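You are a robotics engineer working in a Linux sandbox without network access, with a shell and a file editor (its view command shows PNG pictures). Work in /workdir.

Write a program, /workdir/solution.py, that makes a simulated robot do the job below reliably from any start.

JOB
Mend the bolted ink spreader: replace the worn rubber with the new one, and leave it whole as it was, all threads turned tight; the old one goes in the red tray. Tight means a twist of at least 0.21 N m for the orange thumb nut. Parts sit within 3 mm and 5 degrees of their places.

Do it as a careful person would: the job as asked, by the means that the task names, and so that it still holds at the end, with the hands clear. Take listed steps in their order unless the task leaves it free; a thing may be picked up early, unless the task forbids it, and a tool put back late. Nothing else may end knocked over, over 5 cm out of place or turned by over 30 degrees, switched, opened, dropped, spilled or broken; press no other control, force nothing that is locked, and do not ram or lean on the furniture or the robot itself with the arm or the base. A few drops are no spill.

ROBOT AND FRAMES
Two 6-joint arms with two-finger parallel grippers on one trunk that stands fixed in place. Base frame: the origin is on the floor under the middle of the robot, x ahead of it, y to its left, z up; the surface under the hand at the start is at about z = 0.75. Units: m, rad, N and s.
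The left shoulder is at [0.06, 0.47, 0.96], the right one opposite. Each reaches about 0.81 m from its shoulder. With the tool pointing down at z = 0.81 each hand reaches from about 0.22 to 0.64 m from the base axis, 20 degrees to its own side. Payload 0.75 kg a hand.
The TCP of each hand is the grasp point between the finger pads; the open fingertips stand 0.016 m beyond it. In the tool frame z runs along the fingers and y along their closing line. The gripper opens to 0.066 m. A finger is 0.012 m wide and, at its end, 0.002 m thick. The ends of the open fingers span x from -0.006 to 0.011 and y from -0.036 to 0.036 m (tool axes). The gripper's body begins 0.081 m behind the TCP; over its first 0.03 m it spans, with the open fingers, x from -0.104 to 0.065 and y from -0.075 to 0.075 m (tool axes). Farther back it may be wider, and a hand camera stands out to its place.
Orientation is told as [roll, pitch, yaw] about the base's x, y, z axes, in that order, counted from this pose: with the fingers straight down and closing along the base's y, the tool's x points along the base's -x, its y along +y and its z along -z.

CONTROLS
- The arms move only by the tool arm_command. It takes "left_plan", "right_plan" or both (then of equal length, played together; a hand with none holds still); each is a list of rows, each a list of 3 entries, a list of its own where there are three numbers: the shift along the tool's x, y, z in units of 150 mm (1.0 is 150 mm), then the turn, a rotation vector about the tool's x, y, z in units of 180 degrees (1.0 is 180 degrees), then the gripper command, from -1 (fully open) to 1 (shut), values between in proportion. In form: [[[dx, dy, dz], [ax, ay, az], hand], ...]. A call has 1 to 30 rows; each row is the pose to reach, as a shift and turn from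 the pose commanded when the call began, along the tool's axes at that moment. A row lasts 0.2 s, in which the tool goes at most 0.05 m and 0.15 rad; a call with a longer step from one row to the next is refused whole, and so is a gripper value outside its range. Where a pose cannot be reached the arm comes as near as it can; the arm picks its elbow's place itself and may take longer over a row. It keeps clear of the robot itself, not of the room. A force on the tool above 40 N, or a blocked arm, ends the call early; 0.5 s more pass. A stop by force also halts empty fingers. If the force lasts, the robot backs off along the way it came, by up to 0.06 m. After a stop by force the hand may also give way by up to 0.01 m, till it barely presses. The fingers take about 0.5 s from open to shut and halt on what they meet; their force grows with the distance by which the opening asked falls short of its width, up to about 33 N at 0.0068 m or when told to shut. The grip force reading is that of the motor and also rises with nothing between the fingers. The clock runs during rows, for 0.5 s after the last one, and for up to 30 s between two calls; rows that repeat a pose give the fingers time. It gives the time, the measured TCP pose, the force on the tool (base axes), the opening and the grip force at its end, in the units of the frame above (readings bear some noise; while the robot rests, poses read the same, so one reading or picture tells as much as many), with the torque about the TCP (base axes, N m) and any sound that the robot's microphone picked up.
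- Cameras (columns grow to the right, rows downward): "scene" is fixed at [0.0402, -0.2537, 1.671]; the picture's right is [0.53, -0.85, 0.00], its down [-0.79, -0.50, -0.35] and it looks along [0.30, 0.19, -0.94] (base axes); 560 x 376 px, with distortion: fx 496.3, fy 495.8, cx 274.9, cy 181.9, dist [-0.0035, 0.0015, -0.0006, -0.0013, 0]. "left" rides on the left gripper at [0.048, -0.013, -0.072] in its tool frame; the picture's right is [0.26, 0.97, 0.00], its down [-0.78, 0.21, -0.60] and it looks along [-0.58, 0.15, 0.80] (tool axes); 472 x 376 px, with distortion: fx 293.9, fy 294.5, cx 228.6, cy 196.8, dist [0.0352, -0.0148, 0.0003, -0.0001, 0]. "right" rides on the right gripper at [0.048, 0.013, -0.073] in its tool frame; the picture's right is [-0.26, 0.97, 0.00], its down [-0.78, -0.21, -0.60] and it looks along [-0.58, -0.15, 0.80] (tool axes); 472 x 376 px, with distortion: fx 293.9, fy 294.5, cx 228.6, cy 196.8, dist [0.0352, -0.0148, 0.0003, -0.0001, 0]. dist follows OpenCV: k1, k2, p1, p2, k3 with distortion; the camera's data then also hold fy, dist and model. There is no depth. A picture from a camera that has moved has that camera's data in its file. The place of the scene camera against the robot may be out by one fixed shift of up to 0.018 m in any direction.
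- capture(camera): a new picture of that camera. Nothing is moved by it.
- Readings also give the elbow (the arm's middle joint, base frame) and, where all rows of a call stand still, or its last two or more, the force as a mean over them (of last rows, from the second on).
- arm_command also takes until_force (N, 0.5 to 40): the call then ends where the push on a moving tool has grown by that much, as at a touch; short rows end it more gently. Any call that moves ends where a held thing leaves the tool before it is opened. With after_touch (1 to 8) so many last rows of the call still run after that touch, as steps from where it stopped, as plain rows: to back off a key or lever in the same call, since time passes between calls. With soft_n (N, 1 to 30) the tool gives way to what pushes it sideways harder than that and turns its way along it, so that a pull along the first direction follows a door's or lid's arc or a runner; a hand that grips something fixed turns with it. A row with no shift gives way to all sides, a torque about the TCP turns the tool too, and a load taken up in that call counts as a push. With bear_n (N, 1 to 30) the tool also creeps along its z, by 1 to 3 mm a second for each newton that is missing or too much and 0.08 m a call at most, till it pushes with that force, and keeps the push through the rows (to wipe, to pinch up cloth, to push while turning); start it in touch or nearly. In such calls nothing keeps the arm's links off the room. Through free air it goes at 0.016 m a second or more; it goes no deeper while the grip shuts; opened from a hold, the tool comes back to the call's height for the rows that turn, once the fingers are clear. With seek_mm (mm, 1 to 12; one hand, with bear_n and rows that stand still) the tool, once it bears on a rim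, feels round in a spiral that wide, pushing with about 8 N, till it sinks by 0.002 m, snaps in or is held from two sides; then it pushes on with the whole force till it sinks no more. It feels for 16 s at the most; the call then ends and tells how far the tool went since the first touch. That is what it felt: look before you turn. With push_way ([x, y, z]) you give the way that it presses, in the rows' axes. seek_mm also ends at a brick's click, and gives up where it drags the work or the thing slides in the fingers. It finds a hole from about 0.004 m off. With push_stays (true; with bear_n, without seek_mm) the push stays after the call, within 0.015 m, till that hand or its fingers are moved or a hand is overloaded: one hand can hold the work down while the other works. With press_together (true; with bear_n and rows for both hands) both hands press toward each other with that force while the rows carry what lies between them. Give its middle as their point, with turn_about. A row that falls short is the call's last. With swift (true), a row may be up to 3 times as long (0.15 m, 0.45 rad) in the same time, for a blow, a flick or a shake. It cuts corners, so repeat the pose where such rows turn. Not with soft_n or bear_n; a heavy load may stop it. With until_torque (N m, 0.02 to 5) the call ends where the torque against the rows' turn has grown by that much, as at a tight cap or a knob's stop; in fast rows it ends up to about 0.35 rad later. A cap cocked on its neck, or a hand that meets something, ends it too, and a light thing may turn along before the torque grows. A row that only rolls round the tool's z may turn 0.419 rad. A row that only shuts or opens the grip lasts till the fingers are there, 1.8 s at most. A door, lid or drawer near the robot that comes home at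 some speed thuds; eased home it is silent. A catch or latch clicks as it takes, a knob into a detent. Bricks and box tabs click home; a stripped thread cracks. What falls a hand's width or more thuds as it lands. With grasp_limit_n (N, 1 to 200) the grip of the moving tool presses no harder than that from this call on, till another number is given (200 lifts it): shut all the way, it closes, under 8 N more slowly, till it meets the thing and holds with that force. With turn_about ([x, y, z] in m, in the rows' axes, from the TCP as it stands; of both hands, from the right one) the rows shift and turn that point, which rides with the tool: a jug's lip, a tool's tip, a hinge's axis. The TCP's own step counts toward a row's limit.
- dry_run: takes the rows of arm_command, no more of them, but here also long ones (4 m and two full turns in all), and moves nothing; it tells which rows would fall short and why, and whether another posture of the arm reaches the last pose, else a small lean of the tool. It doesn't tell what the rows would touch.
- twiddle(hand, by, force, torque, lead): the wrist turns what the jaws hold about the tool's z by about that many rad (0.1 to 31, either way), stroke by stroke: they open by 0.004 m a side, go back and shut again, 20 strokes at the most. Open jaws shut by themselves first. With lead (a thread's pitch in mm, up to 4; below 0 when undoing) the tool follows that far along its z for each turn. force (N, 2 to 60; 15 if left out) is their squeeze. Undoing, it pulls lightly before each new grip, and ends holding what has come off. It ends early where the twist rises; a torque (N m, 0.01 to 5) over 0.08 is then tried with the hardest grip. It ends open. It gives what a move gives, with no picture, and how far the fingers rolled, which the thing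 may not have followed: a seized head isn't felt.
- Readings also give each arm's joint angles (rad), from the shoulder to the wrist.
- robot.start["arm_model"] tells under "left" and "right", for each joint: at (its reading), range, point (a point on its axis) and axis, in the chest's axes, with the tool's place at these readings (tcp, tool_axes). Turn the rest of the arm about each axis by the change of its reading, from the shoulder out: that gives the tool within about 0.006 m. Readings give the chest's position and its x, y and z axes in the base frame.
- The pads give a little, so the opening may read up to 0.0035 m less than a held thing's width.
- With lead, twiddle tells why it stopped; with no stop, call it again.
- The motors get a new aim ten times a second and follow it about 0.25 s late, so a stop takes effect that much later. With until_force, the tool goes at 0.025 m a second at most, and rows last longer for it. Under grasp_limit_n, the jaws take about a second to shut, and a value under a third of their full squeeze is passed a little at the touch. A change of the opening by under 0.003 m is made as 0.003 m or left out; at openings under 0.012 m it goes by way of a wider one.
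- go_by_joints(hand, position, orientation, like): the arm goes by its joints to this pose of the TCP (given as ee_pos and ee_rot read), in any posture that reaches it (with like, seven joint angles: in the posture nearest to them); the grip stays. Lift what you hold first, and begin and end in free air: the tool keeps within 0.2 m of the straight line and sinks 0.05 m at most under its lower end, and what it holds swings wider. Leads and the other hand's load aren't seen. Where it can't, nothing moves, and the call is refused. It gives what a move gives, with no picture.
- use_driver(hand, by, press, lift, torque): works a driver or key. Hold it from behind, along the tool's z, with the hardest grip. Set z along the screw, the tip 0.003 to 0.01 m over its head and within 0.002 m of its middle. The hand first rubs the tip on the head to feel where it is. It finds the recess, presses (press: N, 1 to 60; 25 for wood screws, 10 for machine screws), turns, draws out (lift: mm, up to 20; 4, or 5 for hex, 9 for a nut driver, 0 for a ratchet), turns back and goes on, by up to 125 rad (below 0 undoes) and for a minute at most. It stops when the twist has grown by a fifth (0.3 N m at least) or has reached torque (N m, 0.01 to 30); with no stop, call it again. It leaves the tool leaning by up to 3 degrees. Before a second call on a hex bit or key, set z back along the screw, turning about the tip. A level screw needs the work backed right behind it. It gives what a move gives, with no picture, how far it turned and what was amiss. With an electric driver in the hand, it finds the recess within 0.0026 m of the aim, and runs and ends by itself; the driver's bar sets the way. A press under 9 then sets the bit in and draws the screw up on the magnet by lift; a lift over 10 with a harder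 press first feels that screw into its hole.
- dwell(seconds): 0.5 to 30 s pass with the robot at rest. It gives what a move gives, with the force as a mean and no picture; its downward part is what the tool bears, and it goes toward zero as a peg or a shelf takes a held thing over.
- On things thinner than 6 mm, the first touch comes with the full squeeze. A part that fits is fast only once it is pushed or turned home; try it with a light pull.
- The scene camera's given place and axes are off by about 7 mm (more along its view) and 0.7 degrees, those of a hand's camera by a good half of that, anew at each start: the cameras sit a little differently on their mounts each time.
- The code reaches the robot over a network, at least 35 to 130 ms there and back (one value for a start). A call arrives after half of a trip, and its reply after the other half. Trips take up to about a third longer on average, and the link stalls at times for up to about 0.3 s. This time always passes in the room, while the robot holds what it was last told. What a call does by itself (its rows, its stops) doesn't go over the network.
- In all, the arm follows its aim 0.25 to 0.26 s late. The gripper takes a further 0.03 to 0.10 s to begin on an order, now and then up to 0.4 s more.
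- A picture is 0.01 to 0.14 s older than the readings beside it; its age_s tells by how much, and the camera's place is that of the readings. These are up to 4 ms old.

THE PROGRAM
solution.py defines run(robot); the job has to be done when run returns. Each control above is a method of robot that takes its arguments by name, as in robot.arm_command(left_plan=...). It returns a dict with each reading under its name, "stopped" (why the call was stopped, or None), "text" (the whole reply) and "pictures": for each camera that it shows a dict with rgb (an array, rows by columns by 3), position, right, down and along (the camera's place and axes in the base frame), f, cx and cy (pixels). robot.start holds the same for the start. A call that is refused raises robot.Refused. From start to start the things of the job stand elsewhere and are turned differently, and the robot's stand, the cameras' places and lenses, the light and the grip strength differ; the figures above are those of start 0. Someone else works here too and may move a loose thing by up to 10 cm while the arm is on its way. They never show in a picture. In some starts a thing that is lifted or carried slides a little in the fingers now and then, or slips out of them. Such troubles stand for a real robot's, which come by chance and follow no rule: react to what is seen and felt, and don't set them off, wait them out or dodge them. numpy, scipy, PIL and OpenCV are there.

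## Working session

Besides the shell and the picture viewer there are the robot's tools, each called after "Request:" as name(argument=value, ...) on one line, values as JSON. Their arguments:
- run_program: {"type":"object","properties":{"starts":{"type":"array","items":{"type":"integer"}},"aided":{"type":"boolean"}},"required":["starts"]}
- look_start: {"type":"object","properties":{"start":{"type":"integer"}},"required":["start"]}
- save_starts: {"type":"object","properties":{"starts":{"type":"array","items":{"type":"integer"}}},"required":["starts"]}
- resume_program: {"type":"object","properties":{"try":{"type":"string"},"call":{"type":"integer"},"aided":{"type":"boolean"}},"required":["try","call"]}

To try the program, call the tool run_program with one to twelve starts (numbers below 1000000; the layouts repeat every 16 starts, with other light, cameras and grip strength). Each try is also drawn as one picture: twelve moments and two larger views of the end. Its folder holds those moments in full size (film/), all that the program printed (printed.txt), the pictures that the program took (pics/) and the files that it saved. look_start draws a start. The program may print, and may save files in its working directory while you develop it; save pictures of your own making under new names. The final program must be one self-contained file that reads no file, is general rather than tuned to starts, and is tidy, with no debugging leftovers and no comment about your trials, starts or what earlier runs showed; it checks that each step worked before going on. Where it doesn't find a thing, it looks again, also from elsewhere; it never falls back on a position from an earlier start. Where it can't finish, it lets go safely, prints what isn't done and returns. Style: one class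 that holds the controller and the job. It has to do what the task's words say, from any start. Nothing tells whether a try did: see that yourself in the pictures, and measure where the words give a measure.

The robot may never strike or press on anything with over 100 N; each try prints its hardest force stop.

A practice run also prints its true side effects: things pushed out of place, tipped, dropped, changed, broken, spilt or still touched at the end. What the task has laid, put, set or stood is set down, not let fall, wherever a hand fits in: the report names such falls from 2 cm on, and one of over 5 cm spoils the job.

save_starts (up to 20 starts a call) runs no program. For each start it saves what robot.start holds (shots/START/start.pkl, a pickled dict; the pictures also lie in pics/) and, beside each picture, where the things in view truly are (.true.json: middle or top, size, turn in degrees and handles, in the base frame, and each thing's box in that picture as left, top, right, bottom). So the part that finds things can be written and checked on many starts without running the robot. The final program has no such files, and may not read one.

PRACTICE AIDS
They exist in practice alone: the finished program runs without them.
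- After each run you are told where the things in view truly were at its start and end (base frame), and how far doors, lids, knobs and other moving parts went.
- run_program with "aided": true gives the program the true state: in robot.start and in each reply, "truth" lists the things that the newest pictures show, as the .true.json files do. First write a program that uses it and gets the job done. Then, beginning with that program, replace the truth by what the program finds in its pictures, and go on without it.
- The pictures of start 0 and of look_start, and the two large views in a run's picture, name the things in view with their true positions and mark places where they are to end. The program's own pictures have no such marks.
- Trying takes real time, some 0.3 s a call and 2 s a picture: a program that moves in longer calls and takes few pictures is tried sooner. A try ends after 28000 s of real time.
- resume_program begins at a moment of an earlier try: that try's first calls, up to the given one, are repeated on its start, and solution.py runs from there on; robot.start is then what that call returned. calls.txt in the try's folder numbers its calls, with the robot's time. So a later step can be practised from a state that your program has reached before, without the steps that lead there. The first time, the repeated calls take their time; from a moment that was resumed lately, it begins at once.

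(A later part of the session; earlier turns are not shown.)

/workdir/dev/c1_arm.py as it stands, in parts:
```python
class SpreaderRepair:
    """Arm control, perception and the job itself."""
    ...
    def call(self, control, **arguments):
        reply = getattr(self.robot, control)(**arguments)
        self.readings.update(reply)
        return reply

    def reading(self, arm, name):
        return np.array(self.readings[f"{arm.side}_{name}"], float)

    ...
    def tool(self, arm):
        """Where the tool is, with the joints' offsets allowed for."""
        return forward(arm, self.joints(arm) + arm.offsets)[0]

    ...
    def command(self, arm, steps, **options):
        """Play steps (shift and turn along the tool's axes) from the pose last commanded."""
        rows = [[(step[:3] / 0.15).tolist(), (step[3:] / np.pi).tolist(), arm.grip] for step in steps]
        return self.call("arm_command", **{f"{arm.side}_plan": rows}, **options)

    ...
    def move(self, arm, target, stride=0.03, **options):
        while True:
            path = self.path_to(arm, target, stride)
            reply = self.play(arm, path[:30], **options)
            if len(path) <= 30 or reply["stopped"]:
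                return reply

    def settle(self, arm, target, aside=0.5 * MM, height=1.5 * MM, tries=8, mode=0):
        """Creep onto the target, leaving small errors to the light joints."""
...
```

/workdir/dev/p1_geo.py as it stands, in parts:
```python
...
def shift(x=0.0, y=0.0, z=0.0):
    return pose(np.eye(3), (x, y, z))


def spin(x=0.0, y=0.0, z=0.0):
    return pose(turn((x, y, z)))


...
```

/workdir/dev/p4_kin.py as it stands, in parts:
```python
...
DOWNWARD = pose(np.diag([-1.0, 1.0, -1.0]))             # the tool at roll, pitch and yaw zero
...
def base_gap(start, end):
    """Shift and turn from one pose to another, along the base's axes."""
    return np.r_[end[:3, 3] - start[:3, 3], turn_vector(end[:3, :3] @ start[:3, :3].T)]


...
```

Request:
run_program(starts=[7,14], aided=true)

```text
start 7: the program ran to its end; ended at 189 s after 210 calls; force stops 0; side effects: none; picture: runs/005_start7/film.png
truly, at the start (base frame, m): new rubber middle [0.396, 0.272, 0.77], turned 68.0 degrees; clamp bar middle [0.455, 0.04, 0.789], turned -90.0 degrees; orange thumb nut middle [0.455, 0.04, 0.802], turned -90.0 degrees; worn rubber middle [0.444, 0.04, 0.779], turned -90.0 degrees; red tray top [0.436, -0.19, 0.754], turned -72.0 degrees; spares board middle [0.436, 0.278, 0.758], turned -91.0 degrees; spreader handle middle [0.486, 0.04, 0.783], turned -90.0 degrees; spreader jig middle [0.475, 0.04, 0.762], turned -90.0 degrees; red tray middle [0.436, -0.19, 0.764], turned -72.0 degrees; spreader leaflet middle [0.685, 0.01, 0.883], turned -90.0 degrees; foam offcut middle [0.685, 0.294, 0.752], its own corners [[0.608, 0.375, 0.752], [0.595, 0.232, 0.752], [0.759, 0.237, 0.752], [0.776, 0.334, 0.752]], 100% lying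 open; flowered cloth middle [0.693, 0.361, 0.753], its own corners [[0.585, 0.475, 0.753], [0.575, 0.272, 0.751], [0.789, 0.33, 0.756], [0.765, 0.422, 0.752]], 100% lying open; rubber band middle [0.508, -0.381, 0.751], turned -90.0 degrees; cloth scrap middle [0.576, 0.458, 0.751], its own corners [[0.549, 0.504, 0.751], [0.554, 0.441, 0.751], [0.593, 0.414, 0.751], [0.613, 0.474, 0.751]], 100% lying open; cord offcut middle [0.561, -0.382, 0.752]
truly, at the end (base frame, m): new rubber middle [0.396, 0.272, 0.77], turned 68.0 degrees; clamp bar middle [0.455, 0.04, 0.789], turned -90.0 degrees; orange thumb nut middle [0.455, 0.04, 0.802], turned -90.0 degrees; worn rubber middle [0.444, 0.04, 0.779], turned -90.0 degrees; red tray top [0.436, -0.19, 0.754], turned -72.0 degrees; spreader handle middle [0.486, 0.04, 0.783], turned -90.0 degrees; spreader jig middle [0.475, 0.04, 0.762], turned -90.0 degrees; spreader leaflet middle [0.685, 0.01, 0.883], turned -90.0 degrees; spares board middle [0.436, 0.278, 0.758], turned -91.0 degrees; red tray middle [0.436, -0.19, 0.764], turned -72.0 degrees; rubber band middle [0.508, -0.381, 0.751], turned -90.0 degrees; cardboard sheet middle [0.425, -0.54, 0.752], turned -90.0 degrees; masking tape wad middle [0.482, -0.515, 0.758], turned -115.0 degrees; rubber band middle [0.53, -0.455, 0.754], turned -90.0 degrees; rubber band middle [0.532, -0.451, 0.752], turned -90.0 degrees; cord offcut middle [0.561, -0.382, 0.752]

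start 14: the program ran to its end; ended at 149 s after 159 calls; force stops 0; side effects: none; picture: runs/005_start14/film.png
truly, at the start (base frame, m): new rubber middle [0.294, 0.218, 0.765], turned -118.0 degrees; clamp bar middle [0.355, -0.16, 0.789], turned -90.0 degrees; orange thumb nut middle [0.355, -0.16, 0.802], turned -90.0 degrees; worn rubber middle [0.344, -0.16, 0.779], turned -90.0 degrees; red tray top [0.337, -0.359, 0.754], turned -92.0 degrees; spares board middle [0.349, 0.087, 0.758], turned -93.0 degrees; spreader handle middle [0.386, -0.16, 0.783], turned -90.0 degrees; spreader jig middle [0.375, -0.16, 0.762], turned -90.0 degrees; spreader leaflet middle [0.57, -0.189, 0.883], turned -89.0 degrees; red tray middle [0.337, -0.359, 0.764], turned -92.0 degrees; foam offcut middle [0.585, 0.094, 0.752], its own corners [[0.508, 0.175, 0.752], [0.495, 0.032, 0.752], [0.659, 0.037, 0.752], [0.676, 0.134, 0.752]], 100% lying open; flowered cloth middle [0.593, 0.162, 0.753], its own corners [[0.485, 0.275, 0.753], [0.475, 0.072, 0.751], [0.689, 0.13, 0.756], [0.665, 0.222, 0.752]], 100% lying open; jar lid middle [0.514, -0.626, 0.813], turned -90.0 degrees; cloth scrap middle [0.476, 0.258, 0.751], its own corners [[0.449, 0.304, 0.751], [0.454, 0.241, 0.751], [0.493, 0.214, 0.751], [0.513, 0.274, 0.751]], 100% lying open; cord offcut middle [0.461, -0.582, 0.752]; rubber band middle [0.408, -0.581, 0.751], turned -90.0 degrees
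truly, at the end (base frame, m): new rubber middle [0.294, 0.218, 0.765], turned -118.0 degrees; clamp bar middle [0.355, -0.16, 0.789], turned -90.0 degrees; orange thumb nut middle [0.355, -0.16, 0.802], turned -90.0 degrees; worn rubber middle [0.344, -0.16, 0.779], turned -90.0 degrees; red tray top [0.337, -0.359, 0.754], turned -92.0 degrees; spreader handle middle [0.386, -0.16, 0.783], turned -90.0 degrees; spreader jig middle [0.375, -0.16, 0.762], turned -90.0 degrees; spreader leaflet middle [0.57, -0.189, 0.883], turned -89.0 degrees; red tray middle [0.337, -0.359, 0.764], turned -92.0 degrees; spares board middle [0.349, 0.087, 0.758], turned -93.0 degrees; cloth scrap middle [0.476, 0.258, 0.751], its own corners [[0.449, 0.304, 0.751], [0.454, 0.241, 0.751], [0.493, 0.214, 0.751], [0.513, 0.274, 0.751]], 100% lying open; foam offcut middle [0.585, 0.094, 0.752], its own corners [[0.508, 0.175, 0.752], [0.495, 0.032, 0.752], [0.659, 0.037, 0.752], [0.676, 0.134, 0.752]], 100% lying open; flowered cloth middle [0.593, 0.162, 0.753], its own corners [[0.485, 0.275, 0.753], [0.475, 0.072, 0.751], [0.689, 0.13, 0.756], [0.665, 0.222, 0.752]], 100% lying open; plastic sleeve middle [0.748, -0.174, 0.84], its own corners [[0.723, -0.05, 0.84], [0.729, -0.3, 0.84], [0.773, -0.299, 0.84], [0.767, -0.049, 0.84]], 100% lying open; rubber band middle [0.408, -0.581, 0.751], turned -90.0 degrees
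```

```bash
cd /workdir/dev; cat > t7.py <<'EOF'
import pickle,sys,glob,numpy as np
for f in sorted(glob.glob(f'/workdir/runs/{sys.argv[1]}*/log.pkl')):
    L=pickle.load(open(f,'rb')); print(f)
    seq=[]
    for m,i,e in L:
        if i==0: seq.append([m,[]])
        seq[-1][1].append(e*1000)
    for m in sorted({s[0] for s in seq}):
        for s in seq:
            if s[0]==m and m!=9: print(m,' '.join('%.1f/%+.1f/%.0f'%(np.hypot(*e[:2]),e[2],abs(e[3:]).max()) for e in s[1]))
        if m==9: E=np.array([s[1][0] for s in seq if s[0]==9]); print('descent',E.mean(0).round(1),E.std(0).round(1))
EOF
python3 t7.py 005
```

```text
/workdir/runs/005_start14/log.pkl
0 2.0/+3.0/11 0.9/+2.2/5 0.6/+2.2/5 0.8/+2.3/6 1.2/+2.3/4 1.2/+2.3/7 0.6/+0.2/6 0.4/+0.2/6
0 1.9/+1.8/5 0.3/+1.3/2
0 1.0/-0.0/2 1.2/+0.6/2 1.8/+2.2/4 0.6/+0.7/5 0.3/+0.7/5
0 1.2/-0.2/2 0.5/-0.3/2 1.2/-0.3/2 1.1/+0.6/2 1.2/+0.6/3 0.9/+0.5/3 1.1/+0.8/2 1.3/+0.7/2
0 2.4/+2.2/3 0.6/-1.1/2 1.0/-2.2/2 1.4/-2.4/4 2.4/-2.3/7 0.5/-0.6/5 0.6/-0.6/7 0.1/-0.6/5
0 1.6/+3.5/5 1.1/+0.7/4 0.8/-0.4/2 0.9/-1.0/2 0.9/-1.1/4 0.5/-1.4/4 0.6/-1.6/4 0.8/-1.7/4
0 1.9/+2.3/4 1.3/-0.3/4 1.0/-0.2/1 0.9/-0.3/0 0.9/-0.4/0 1.3/-0.7/2 1.1/-0.9/1 0.5/-1.7/3
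0 0.6/+2.0/5 0.7/+0.8/3 0.1/-0.5/3
1 2.7/+1.0/4 1.2/-1.9/6 0.2/-1.9/9 1.9/-2.1/13 1.8/-1.9/13 0.7/-0.8/9 0.8/-0.7/9 0.4/-0.3/5
1 0.5/+4.8/2 1.7/+3.1/12 0.8/+1.6/11 0.5/+1.3/10 0.2/+1.1/10
1 1.5/+7.0/7 0.9/+3.1/9 0.5/+1.5/9 0.6/+0.6/7 0.5/-1.5/4 1.9/+0.4/9 1.7/+0.3/6 0.8/-0.1/5
1 0.6/+1.9/3 0.7/+1.1/5 0.4/-0.3/3
1 0.7/+0.5/9 1.3/+1.2/8 1.1/+0.9/6 0.7/+0.8/2 0.6/+0.6/2 0.5/+0.3/2 0.2/+0.4/3
1 1.7/+1.2/6 0.6/+0.3/4 0.2/+0.1/1
1 2.6/+4.5/9 0.6/+2.3/5 0.7/+2.1/4 0.8/+1.9/4 0.5/+1.4/8
1 1.5/+0.3/6 0.1/+0.7/5
2 2.9/+1.7/5 0.7/-0.8/2 0.8/-0.9/3 0.7/-0.7/2 0.7/-0.7/2 1.0/+1.1/7 1.2/+0.8/3 0.6/+0.1/3
2 0.3/+1.1/7
2 1.6/+0.9/6 0.9/-1.7/3 1.0/-0.5/4 0.2/-0.3/2
2 1.2/+1.5/3 0.3/+1.3/1
2 1.1/+1.7/2 1.0/+0.7/3 1.1/+0.3/5 1.1/+0.1/5 0.2/-0.4/5
2 0.7/-0.8/4 1.1/-0.0/5 1.1/-0.0/5 0.9/+0.1/8 0.8/-0.1/4 0.9/-0.3/6 0.5/-0.5/6
2 1.5/+1.2/4 0.7/+1.0/4 1.5/+0.8/3 1.1/+0.6/3 0.8/-0.1/1 0.8/-0.2/2 0.9/-0.4/3 1.1/-0.5/3
2 0.9/+1.0/4 0.3/-0.0/4
descent [-0.6 -0.2 -1.1 -0.5  1.8 -0.1] [0.8 0.9 2.  4.5 5.2 3.8]
/workdir/runs/005_start7/log.pkl
0 1.7/+3.9/11 1.3/+5.0/7 2.8/+13.0/17 1.9/+3.1/2 0.9/-3.4/2 0.5/-3.6/4 1.3/-1.2/7 0.8/-1.0/6
0 0.6/+1.2/2 0.5/+0.9/2
0 1.2/-4.3/9 1.0/-1.8/2 1.4/-1.5/4 1.9/-1.0/2 1.6/+1.6/3 0.8/+1.9/3 1.1/+0.1/3 1.1/+1.2/3
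0 1.3/-1.6/1 1.4/-6.6/8 1.8/-2.9/5 2.3/+0.3/6 1.6/+0.6/5 0.6/+0.8/5 0.5/+2.8/2 0.6/+2.5/3
0 0.1/-1.9/3 1.9/-1.3/6 0.8/-3.7/2 0.9/-5.2/5 2.2/-5.4/11 0.8/-2.2/4 0.9/-1.7/3 1.4/-1.4/5
0 0.7/-3.3/6 0.9/-1.3/7 1.0/-0.1/4 0.8/-0.2/4 0.7/+6.5/4 1.4/+8.9/11 2.3/+8.2/12 0.9/+1.5/5
0 2.9/+9.0/8 1.3/+4.1/6 1.1/+2.0/5 0.8/+0.3/4 0.9/+5.7/3 2.5/+5.7/12 0.9/+4.6/4 0.5/-1.9/3
0 1.4/-5.3/5 2.9/-4.1/5 1.5/+2.7/3 0.4/+2.6/3 1.0/-2.1/7 1.4/+5.0/6 1.8/+9.4/12 1.6/+6.6/10
1 1.4/+7.6/12 1.8/+2.9/9 0.5/-2.6/4 1.0/+0.9/5 0.1/+0.6/3
1 3.9/+5.7/10 1.7/+1.2/6 1.1/-0.8/7 1.4/-3.8/3 1.2/+0.9/2 1.5/-4.6/6 0.6/+3.8/3 2.7/-13.8/13
1 2.8/+6.4/8 3.7/+3.0/11 1.2/+2.5/2 0.6/-1.0/6 0.8/-0.9/5 1.2/-0.9/6 1.3/-0.9/6 1.0/-2.4/3
1 0.3/+1.0/3
1 1.6/+5.9/8 1.5/+7.7/8 2.7/+6.8/14 1.3/+1.8/11 0.5/+1.3/7 1.2/-1.0/2 1.2/-1.2/3 0.8/-1.9/9
1 4.0/-13.2/20 2.5/-6.2/11 1.0/-3.0/10 1.3/-0.1/7 2.0/-0.0/7 1.8/-0.2/7 1.3/+0.1/15 0.4/+1.6/12
1 1.2/-7.5/10 1.9/-1.2/8 1.6/+1.0/2 2.1/-1.5/10 0.6/+2.9/1 1.7/-4.1/7 1.0/+4.3/5 1.5/+6.7/7
1 2.3/-4.2/8 1.4/-1.5/6 2.4/+3.7/2 1.3/-0.5/2 0.8/-1.5/7 1.3/-1.3/9 0.7/+0.3/5 0.4/-4.1/6
2 0.8/-2.6/4 1.2/-1.0/3 2.4/+3.6/9 0.9/+0.7/4 3.3/-6.5/11 1.7/-1.7/5 2.0/+5.1/7 1.6/+1.9/6
2 1.2/+0.3/3 2.1/+2.1/6 2.3/+1.4/7 1.2/+1.1/2 0.3/-0.6/3
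2 1.2/+5.7/6 1.7/+2.9/5 1.8/+2.5/6 2.0/+1.3/7 0.8/+2.3/5 1.0/+2.2/6 0.9/-5.7/6 1.0/+5.3/5
2 2.4/+7.5/11 0.7/+1.8/6 1.6/-3.7/5 1.5/-5.0/5 0.6/+3.4/2 1.1/-0.3/4 1.6/-0.3/2 2.2/-0.4/2
2 0.4/-3.6/7 0.4/-2.0/5 1.5/-0.9/7 0.8/+2.9/9 1.1/+3.9/12 1.1/+5.8/10 1.0/-0.6/9 0.2/+5.2/6
2 1.5/-5.0/10 1.1/+2.5/4 1.3/-0.3/4 0.5/-0.9/3
2 2.7/+9.0/9 4.0/+5.9/12 1.3/-2.1/9 0.9/-2.3/4 1.0/-1.7/4 0.4/-1.4/5
2 1.4/+2.5/4 1.2/-1.3/2 0.9/-1.7/3 1.2/-2.1/5 1.0/-1.8/1 0.8/+1.2/2 2.6/+7.1/11 2.8/+7.4/11
descent [-0.1  0.1 -0.1  0.5  1.1 -0.1] [0.7 0.9 4.8 5.2 5.2 2.7]
```

```bash
cd /workdir/dev && cat > e5.py <<'EOF'
LOG=[]
def run(robot):
    j=SpreaderRepair(robot); a=j.arms['left']
    j.move(j.arms['right'],shift(.33,-.33,1.0)@DOWNWARD)
    T=shift(.44,.04,.85)@spin(z=1.57)@DOWNWARD
    j.move(a,T); j.settle(a,T,mode=2,tries=3)
    f=open('o.txt','w')
    def show(t): print(t,'%.1f'%j.readings['clock'],(base_gap(T,j.tool(a))*1000).round(1),np.round(j.reading(a,'joint angles')[a.used]*1000),j.reading(a,'contact_force'),file=f)
    for i in range(4): j.call('dwell',seconds=1); show('dwell')
    for i in range(10): j.command(a,[np.zeros(6)]); show('zero')
    for i in range(4): j.command(a,[np.zeros(6)]*10); show('zero10')
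    for i in range(4): j.call('dwell',seconds=1); show('dwell')
    for i in range(12): j.command(a,[np.array([0,0,.00005*(-1)**i,0,0,0])]); show('tiny')
    for i in range(12): j.command(a,[np.array([0,0,.001,0,0,0])]); show('down1')
    for i in range(3): j.call('capture',camera='left'); j.call('dwell',seconds=.5); show('cap')
EOF
cat p1_geo.py p4_kin.py c1_arm.py e5.py > ../solution.py
```

```text
(no output)
```

Request:
run_program(starts=[7])

```text
start 7: the program ran to its end; ended at 61 s after 57 calls; force stops 0; side effects: none; picture: runs/006_start7/film.png
truly, at the start (base frame, m): new rubber middle [0.396, 0.272, 0.77], turned 68.0 degrees; clamp bar middle [0.455, 0.04, 0.789], turned -90.0 degrees; orange thumb nut middle [0.455, 0.04, 0.802], turned -90.0 degrees; worn rubber middle [0.444, 0.04, 0.779], turned -90.0 degrees; red tray top [0.436, -0.19, 0.754], turned -72.0 degrees; spares board middle [0.436, 0.278, 0.758], turned -91.0 degrees; spreader handle middle [0.486, 0.04, 0.783], turned -90.0 degrees; spreader jig middle [0.475, 0.04, 0.762], turned -90.0 degrees; red tray middle [0.436, -0.19, 0.764], turned -72.0 degrees; spreader leaflet middle [0.685, 0.01, 0.883], turned -90.0 degrees; foam offcut middle [0.685, 0.294, 0.752], its own corners [[0.608, 0.375, 0.752], [0.595, 0.232, 0.752], [0.759, 0.237, 0.752], [0.776, 0.334, 0.752]], 100% lying open; flowered cloth middle [0.693, 0.361, 0.753], its own corners [[0.585, 0.475, 0.753], [0.575, 0.272, 0.751], [0.789, 0.33, 0.756], [0.765, 0.422, 0.752]], 100% lying open; rubber band middle [0.508, -0.381, 0.751], turned -90.0 degrees; cloth scrap middle [0.576, 0.458, 0.751], its own corners [[0.549, 0.504, 0.751], [0.554, 0.441, 0.751], [0.593, 0.414, 0.751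], [0.613, 0.474, 0.751]], 100% lying open; cord offcut middle [0.561, -0.382, 0.752]
truly, at the end (base frame, m): new rubber middle [0.396, 0.272, 0.77], turned 68.0 degrees; clamp bar middle [0.455, 0.04, 0.789], turned -90.0 degrees; orange thumb nut middle [0.455, 0.04, 0.802], turned -90.0 degrees; worn rubber middle [0.444, 0.04, 0.779], turned -90.0 degrees; red tray top [0.436, -0.19, 0.754], turned -72.0 degrees; spreader handle middle [0.486, 0.04, 0.783], turned -90.0 degrees; spreader jig middle [0.475, 0.04, 0.762], turned -90.0 degrees; spreader leaflet middle [0.685, 0.01, 0.883], turned -90.0 degrees; spares board middle [0.436, 0.278, 0.758], turned -91.0 degrees; red tray middle [0.436, -0.19, 0.764], turned -72.0 degrees; rubber band middle [0.508, -0.381, 0.751], turned -90.0 degrees; cardboard sheet middle [0.425, -0.54, 0.752], turned -90.0 degrees; masking tape wad middle [0.482, -0.515, 0.758], turned -115.0 degrees; rubber band middle [0.53, -0.455, 0.754], turned -90.0 degrees; rubber band middle [0.532, -0.451, 0.752], turned -90.0 degrees; cord offcut middle [0.561, -0.382, 0.752]
```

```bash
cd /workdir; cat runs/006*/o.txt
```

```text
dwell 9.5 [-1.3  1.6 -6.9 13.9 11.9 -4. ] [ 846.  949.  768.    0. 1443. 2412.] [ 1.1  0.5 -2.1]
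dwell 11.1 [-1.2  1.5 -6.4 13.3 11.4 -4. ] [ 846.  948.  766.    0. 1443. 2412.] [ 0.5 -0.3 -1.3]
dwell 12.7 [-0.8  1.5 -6.  12.3 10.7 -3.7] [ 846.  948.  766.    0. 1443. 2412.] [ 0.4 -1.6 -2.1]
dwell 14.2 [-0.8  1.5 -5.7 12.  10.4 -3.7] [ 846.  948.  766.    0. 1443. 2412.] [ 0.8 -1.3 -0.9]
zero 15.0 [-0.9  1.4 -5.6 12.  10.5 -3.8] [ 846.  948.  766.    0. 1443. 2412.] [ 1.6 -1.  -1.3]
zero 15.8 [-1.   1.6 -5.  12.3 10.7 -3.8] [ 846.  946.  766.    0. 1445. 2412.] [ 1.3 -1.  -1.6]
zero 16.7 [-1.   1.5 -4.9 12.1 10.6 -3.8] [ 846.  946.  766.    0. 1445. 2412.] [ 1.6 -1.3 -0.8]
zero 17.5 [-0.8  1.2 -4.5 10.7 10.1 -3.7] [ 846.  946.  764.    0. 1445. 2412.] [ 0.8 -1.3 -0.8]
zero 18.3 [-0.6  1.1 -4.3 10.4  9.  -3.8] [ 846.  946.  764.    0. 1445. 2412.] [ 1.5 -1.7 -0.8]
zero 19.1 [-0.6  1.1 -4.2 10.4  8.9 -3.8] [ 846.  946.  764.    0. 1445. 2412.] [ 0.8 -1.7 -0.3]
zero 19.9 [-0.6  1.1 -4.1 10.3  8.9 -3.8] [ 846.  946.  764.    0. 1445. 2412.] [ 0.8 -1.2 -0.4]
zero 20.6 [-0.6  1.2 -4.  10.3  8.8 -3.8] [ 846.  946.  764.    0. 1445. 2412.] [ 2.1  0.3 -1.1]
zero 21.4 [-0.6  1.2 -3.7 10.2  8.7 -3.8] [ 846.  944.  764.    0. 1445. 2412.] [ 1.3 -0.7 -0.8]
zero 22.2 [-0.6  1.2 -3.5 10.1  8.6 -3.8] [ 846.  944.  764.    0. 1445. 2412.] [ 1.8 -0.7 -1.6]
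zero10 24.8 [-0.7  1.  -3.2  9.3  8.4 -3.9] [ 846.  944.  764.    0. 1445. 2412.] [ 0.7 -0.9  0.2]
zero10 27.4 [-0.6  1.  -2.9  9.   8.2 -3.9] [ 846.  944.  764.    0. 1445. 2412.] [ 1.1 -0.6 -1. ]
zero10 30.0 [-0.4  1.  -2.3  8.5  6.8 -3.9] [ 846.  942.  764.    0. 1445. 2412.] [ 1.1 -1.1 -0.8]
zero10 32.5 [-0.4  0.8 -2.   6.7  7.2 -3.6] [8.460e+02 9.420e+02 7.640e+02 2.000e+00 1.445e+03 2.412e+03] [ 1.6 -0.3 -0.4]
dwell 34.1 [-0.3  0.7 -1.8  6.5  7.1 -3.6] [8.460e+02 9.420e+02 7.630e+02 2.000e+00 1.445e+03 2.412e+03] [ 0.1 -1.5 -0.4]
dwell 35.7 [-0.3  0.7 -1.7  6.6  7.1 -3.6] [8.460e+02 9.420e+02 7.630e+02 2.000e+00 1.445e+03 2.412e+03] [ 0.4 -0.9 -0.7]
dwell 37.2 [-0.4  0.7 -1.4  6.4  7.  -3.6] [8.460e+02 9.410e+02 7.630e+02 2.000e+00 1.445e+03 2.412e+03] [ 1.3 -1.1 -0.2]
dwell 38.8 [-0.3  0.7 -1.4  6.3  6.8 -3.6] [8.460e+02 9.410e+02 7.630e+02 2.000e+00 1.445e+03 2.412e+03] [ 0.7 -1.6 -0.3]
tiny 39.6 [-0.3  0.7 -1.3  6.2  6.8 -3.6] [8.460e+02 9.410e+02 7.630e+02 2.000e+00 1.445e+03 2.412e+03] [ 1.1 -2.4 -0.1]
tiny 40.4 [-0.3  0.7 -1.2  6.2  6.7 -3.6] [8.460e+02 9.410e+02 7.630e+02 2.000e+00 1.445e+03 2.412e+03] [ 2.  -1.5 -0.7]
tiny 41.2 [-0.3  0.7 -1.2  6.2  6.7 -3.6] [8.460e+02 9.410e+02 7.630e+02 2.000e+00 1.445e+03 2.412e+03] [ 1.4 -1.7 -0.2]
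tiny 42.0 [-0.2  0.8 -1.2  6.3  6.7 -3.5] [8.460e+02 9.410e+02 7.630e+02 2.000e+00 1.445e+03 2.412e+03] [ 1.  -1.   0.5]
tiny 42.7 [-0.2  0.7 -1.   5.4  6.6 -4. ] [8.460e+02 9.410e+02 7.630e+02 2.000e+00 1.445e+03 2.412e+03] [ 1.7 -1.1 -0.8]
tiny 43.5 [-0.2  0.7 -1.   5.4  6.6 -4. ] [8.460e+02 9.410e+02 7.630e+02 2.000e+00 1.445e+03 2.412e+03] [ 0.7 -1.5 -0.1]
tiny 44.3 [-0.2  0.7 -0.9  5.3  6.6 -4. ] [8.460e+02 9.410e+02 7.630e+02 2.000e+00 1.445e+03 2.412e+03] [ 0.7 -1.1 -0.4]
tiny 45.1 [-0.   0.6 -0.8  5.2  5.6 -3.6] [8.460e+02 9.410e+02 7.630e+02 2.000e+00 1.445e+03 2.412e+03] [ 1.5 -1.2  0.3]
tiny 45.9 [-0.   0.6 -0.8  5.1  5.6 -3.6] [8.460e+02 9.410e+02 7.630e+02 2.000e+00 1.445e+03 2.412e+03] [ 1.  -1.8 -0.1]
tiny 46.6 [-0.   0.6 -0.8  5.1  5.6 -3.6] [8.460e+02 9.410e+02 7.630e+02 2.000e+00 1.445e+03 2.412e+03] [ 0.7 -1.9  0.4]
tiny 47.4 [-0.   0.6 -0.7  5.1  5.6 -3.6] [8.460e+02 9.410e+02 7.630e+02 2.000e+00 1.445e+03 2.412e+03] [ 1.1 -1.3 -0.1]
tiny 48.2 [-0.   0.6 -0.6  5.   5.5 -3.6] [8.460e+02 9.410e+02 7.630e+02 2.000e+00 1.445e+03 2.412e+03] [ 1.5 -1.4  0. ]
down1 49.0 [-0.5  1.  -2.5  6.7  7.2 -3.6] [8.460e+02 9.410e+02 7.680e+02 2.000e+00 1.442e+03 2.412e+03] [ 4.3 -4.5  0.2]
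down1 49.8 [-0.7  1.3 -4.3  6.9  7.4 -3.6] [8.460e+02 9.410e+02 7.750e+02 2.000e+00 1.436e+03 2.412e+03] [ 4.7 -5.1 -0.1]
down1 50.5 [-0.7  1.3 -4.3  6.9  7.4 -3.6] [8.460e+02 9.410e+02 7.750e+02 2.000e+00 1.436e+03 2.412e+03] [ 3.9 -4.   0.5]
down1 51.3 [-0.4  0.9 -4.4  4.9  5.5 -3.6] [8.460e+02 9.410e+02 7.750e+02 2.000e+00 1.433e+03 2.412e+03] [ 2.8 -3.1  0.7]
down1 52.1 [-0.4  0.8 -4.4  4.9  5.4 -3.6] [8.460e+02 9.410e+02 7.750e+02 2.000e+00 1.433e+03 2.412e+03] [ 1.9 -2.7  0.1]
down1 52.9 [-0.3  0.5 -4.5  3.3  4.9 -3.6] [8.460e+02 9.410e+02 7.750e+02 2.000e+00 1.431e+03 2.412e+03] [ 1.3 -2.1  0.6]
down1 53.7 [-0.5  0.6 -4.5  3.5  5.1 -3.7] [8.460e+02 9.410e+02 7.770e+02 2.000e+00 1.431e+03 2.412e+03] [-0.3 -0.1 -0.7]
down1 54.5 [-0.1  0.2 -4.6  1.9  2.7 -4.3] [8.460e+02 9.410e+02 7.770e+02 2.000e+00 1.428e+03 2.412e+03] [ 0.1 -1.5  0.7]
down1 55.2 [ 0.4 -0.4 -5.2 -0.8  0.2 -4.4] [8.460e+02 9.410e+02 7.770e+02 2.000e+00 1.422e+03 2.412e+03] [ 3.  -3.1  0.6]
down1 56.0 [ 0.3 -0.4 -5.4 -0.6  0.4 -4.4] [8.460e+02 9.410e+02 7.780e+02 2.000e+00 1.422e+03 2.412e+03] [-0.9  0.6  0.5]
down1 56.8 [ 0.3 -0.4 -5.5 -0.6  0.4 -4.4] [8.460e+02 9.410e+02 7.780e+02 2.000e+00 1.422e+03 2.412e+03] [ 0.4 -0.5  0.9]
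down1 57.6 [ 0.8 -0.9 -5.4 -3.7 -1.5 -3.8] [8.460e+02 9.410e+02 7.780e+02 2.000e+00 1.419e+03 2.412e+03] [ 0.8 -0.3  1.4]
cap 58.7 [ 0.8 -0.8 -5.5 -3.3 -1.3 -3.7] [8.460e+02 9.410e+02 7.780e+02 2.000e+00 1.419e+03 2.412e+03] [ 0.2 -1.5  0.7]
cap 59.9 [ 0.8 -0.8 -5.6 -3.2 -1.2 -3.7] [8.460e+02 9.410e+02 7.780e+02 2.000e+00 1.419e+03 2.412e+03] [ 0.6 -0.4  0.4]
cap 61.0 [ 0.7 -0.7 -6.  -2.7 -1.4 -3.8] [8.460e+02 9.410e+02 7.780e+02 2.000e+00 1.417e+03 2.412e+03] [ 0.6  0.6 -0.1]
```

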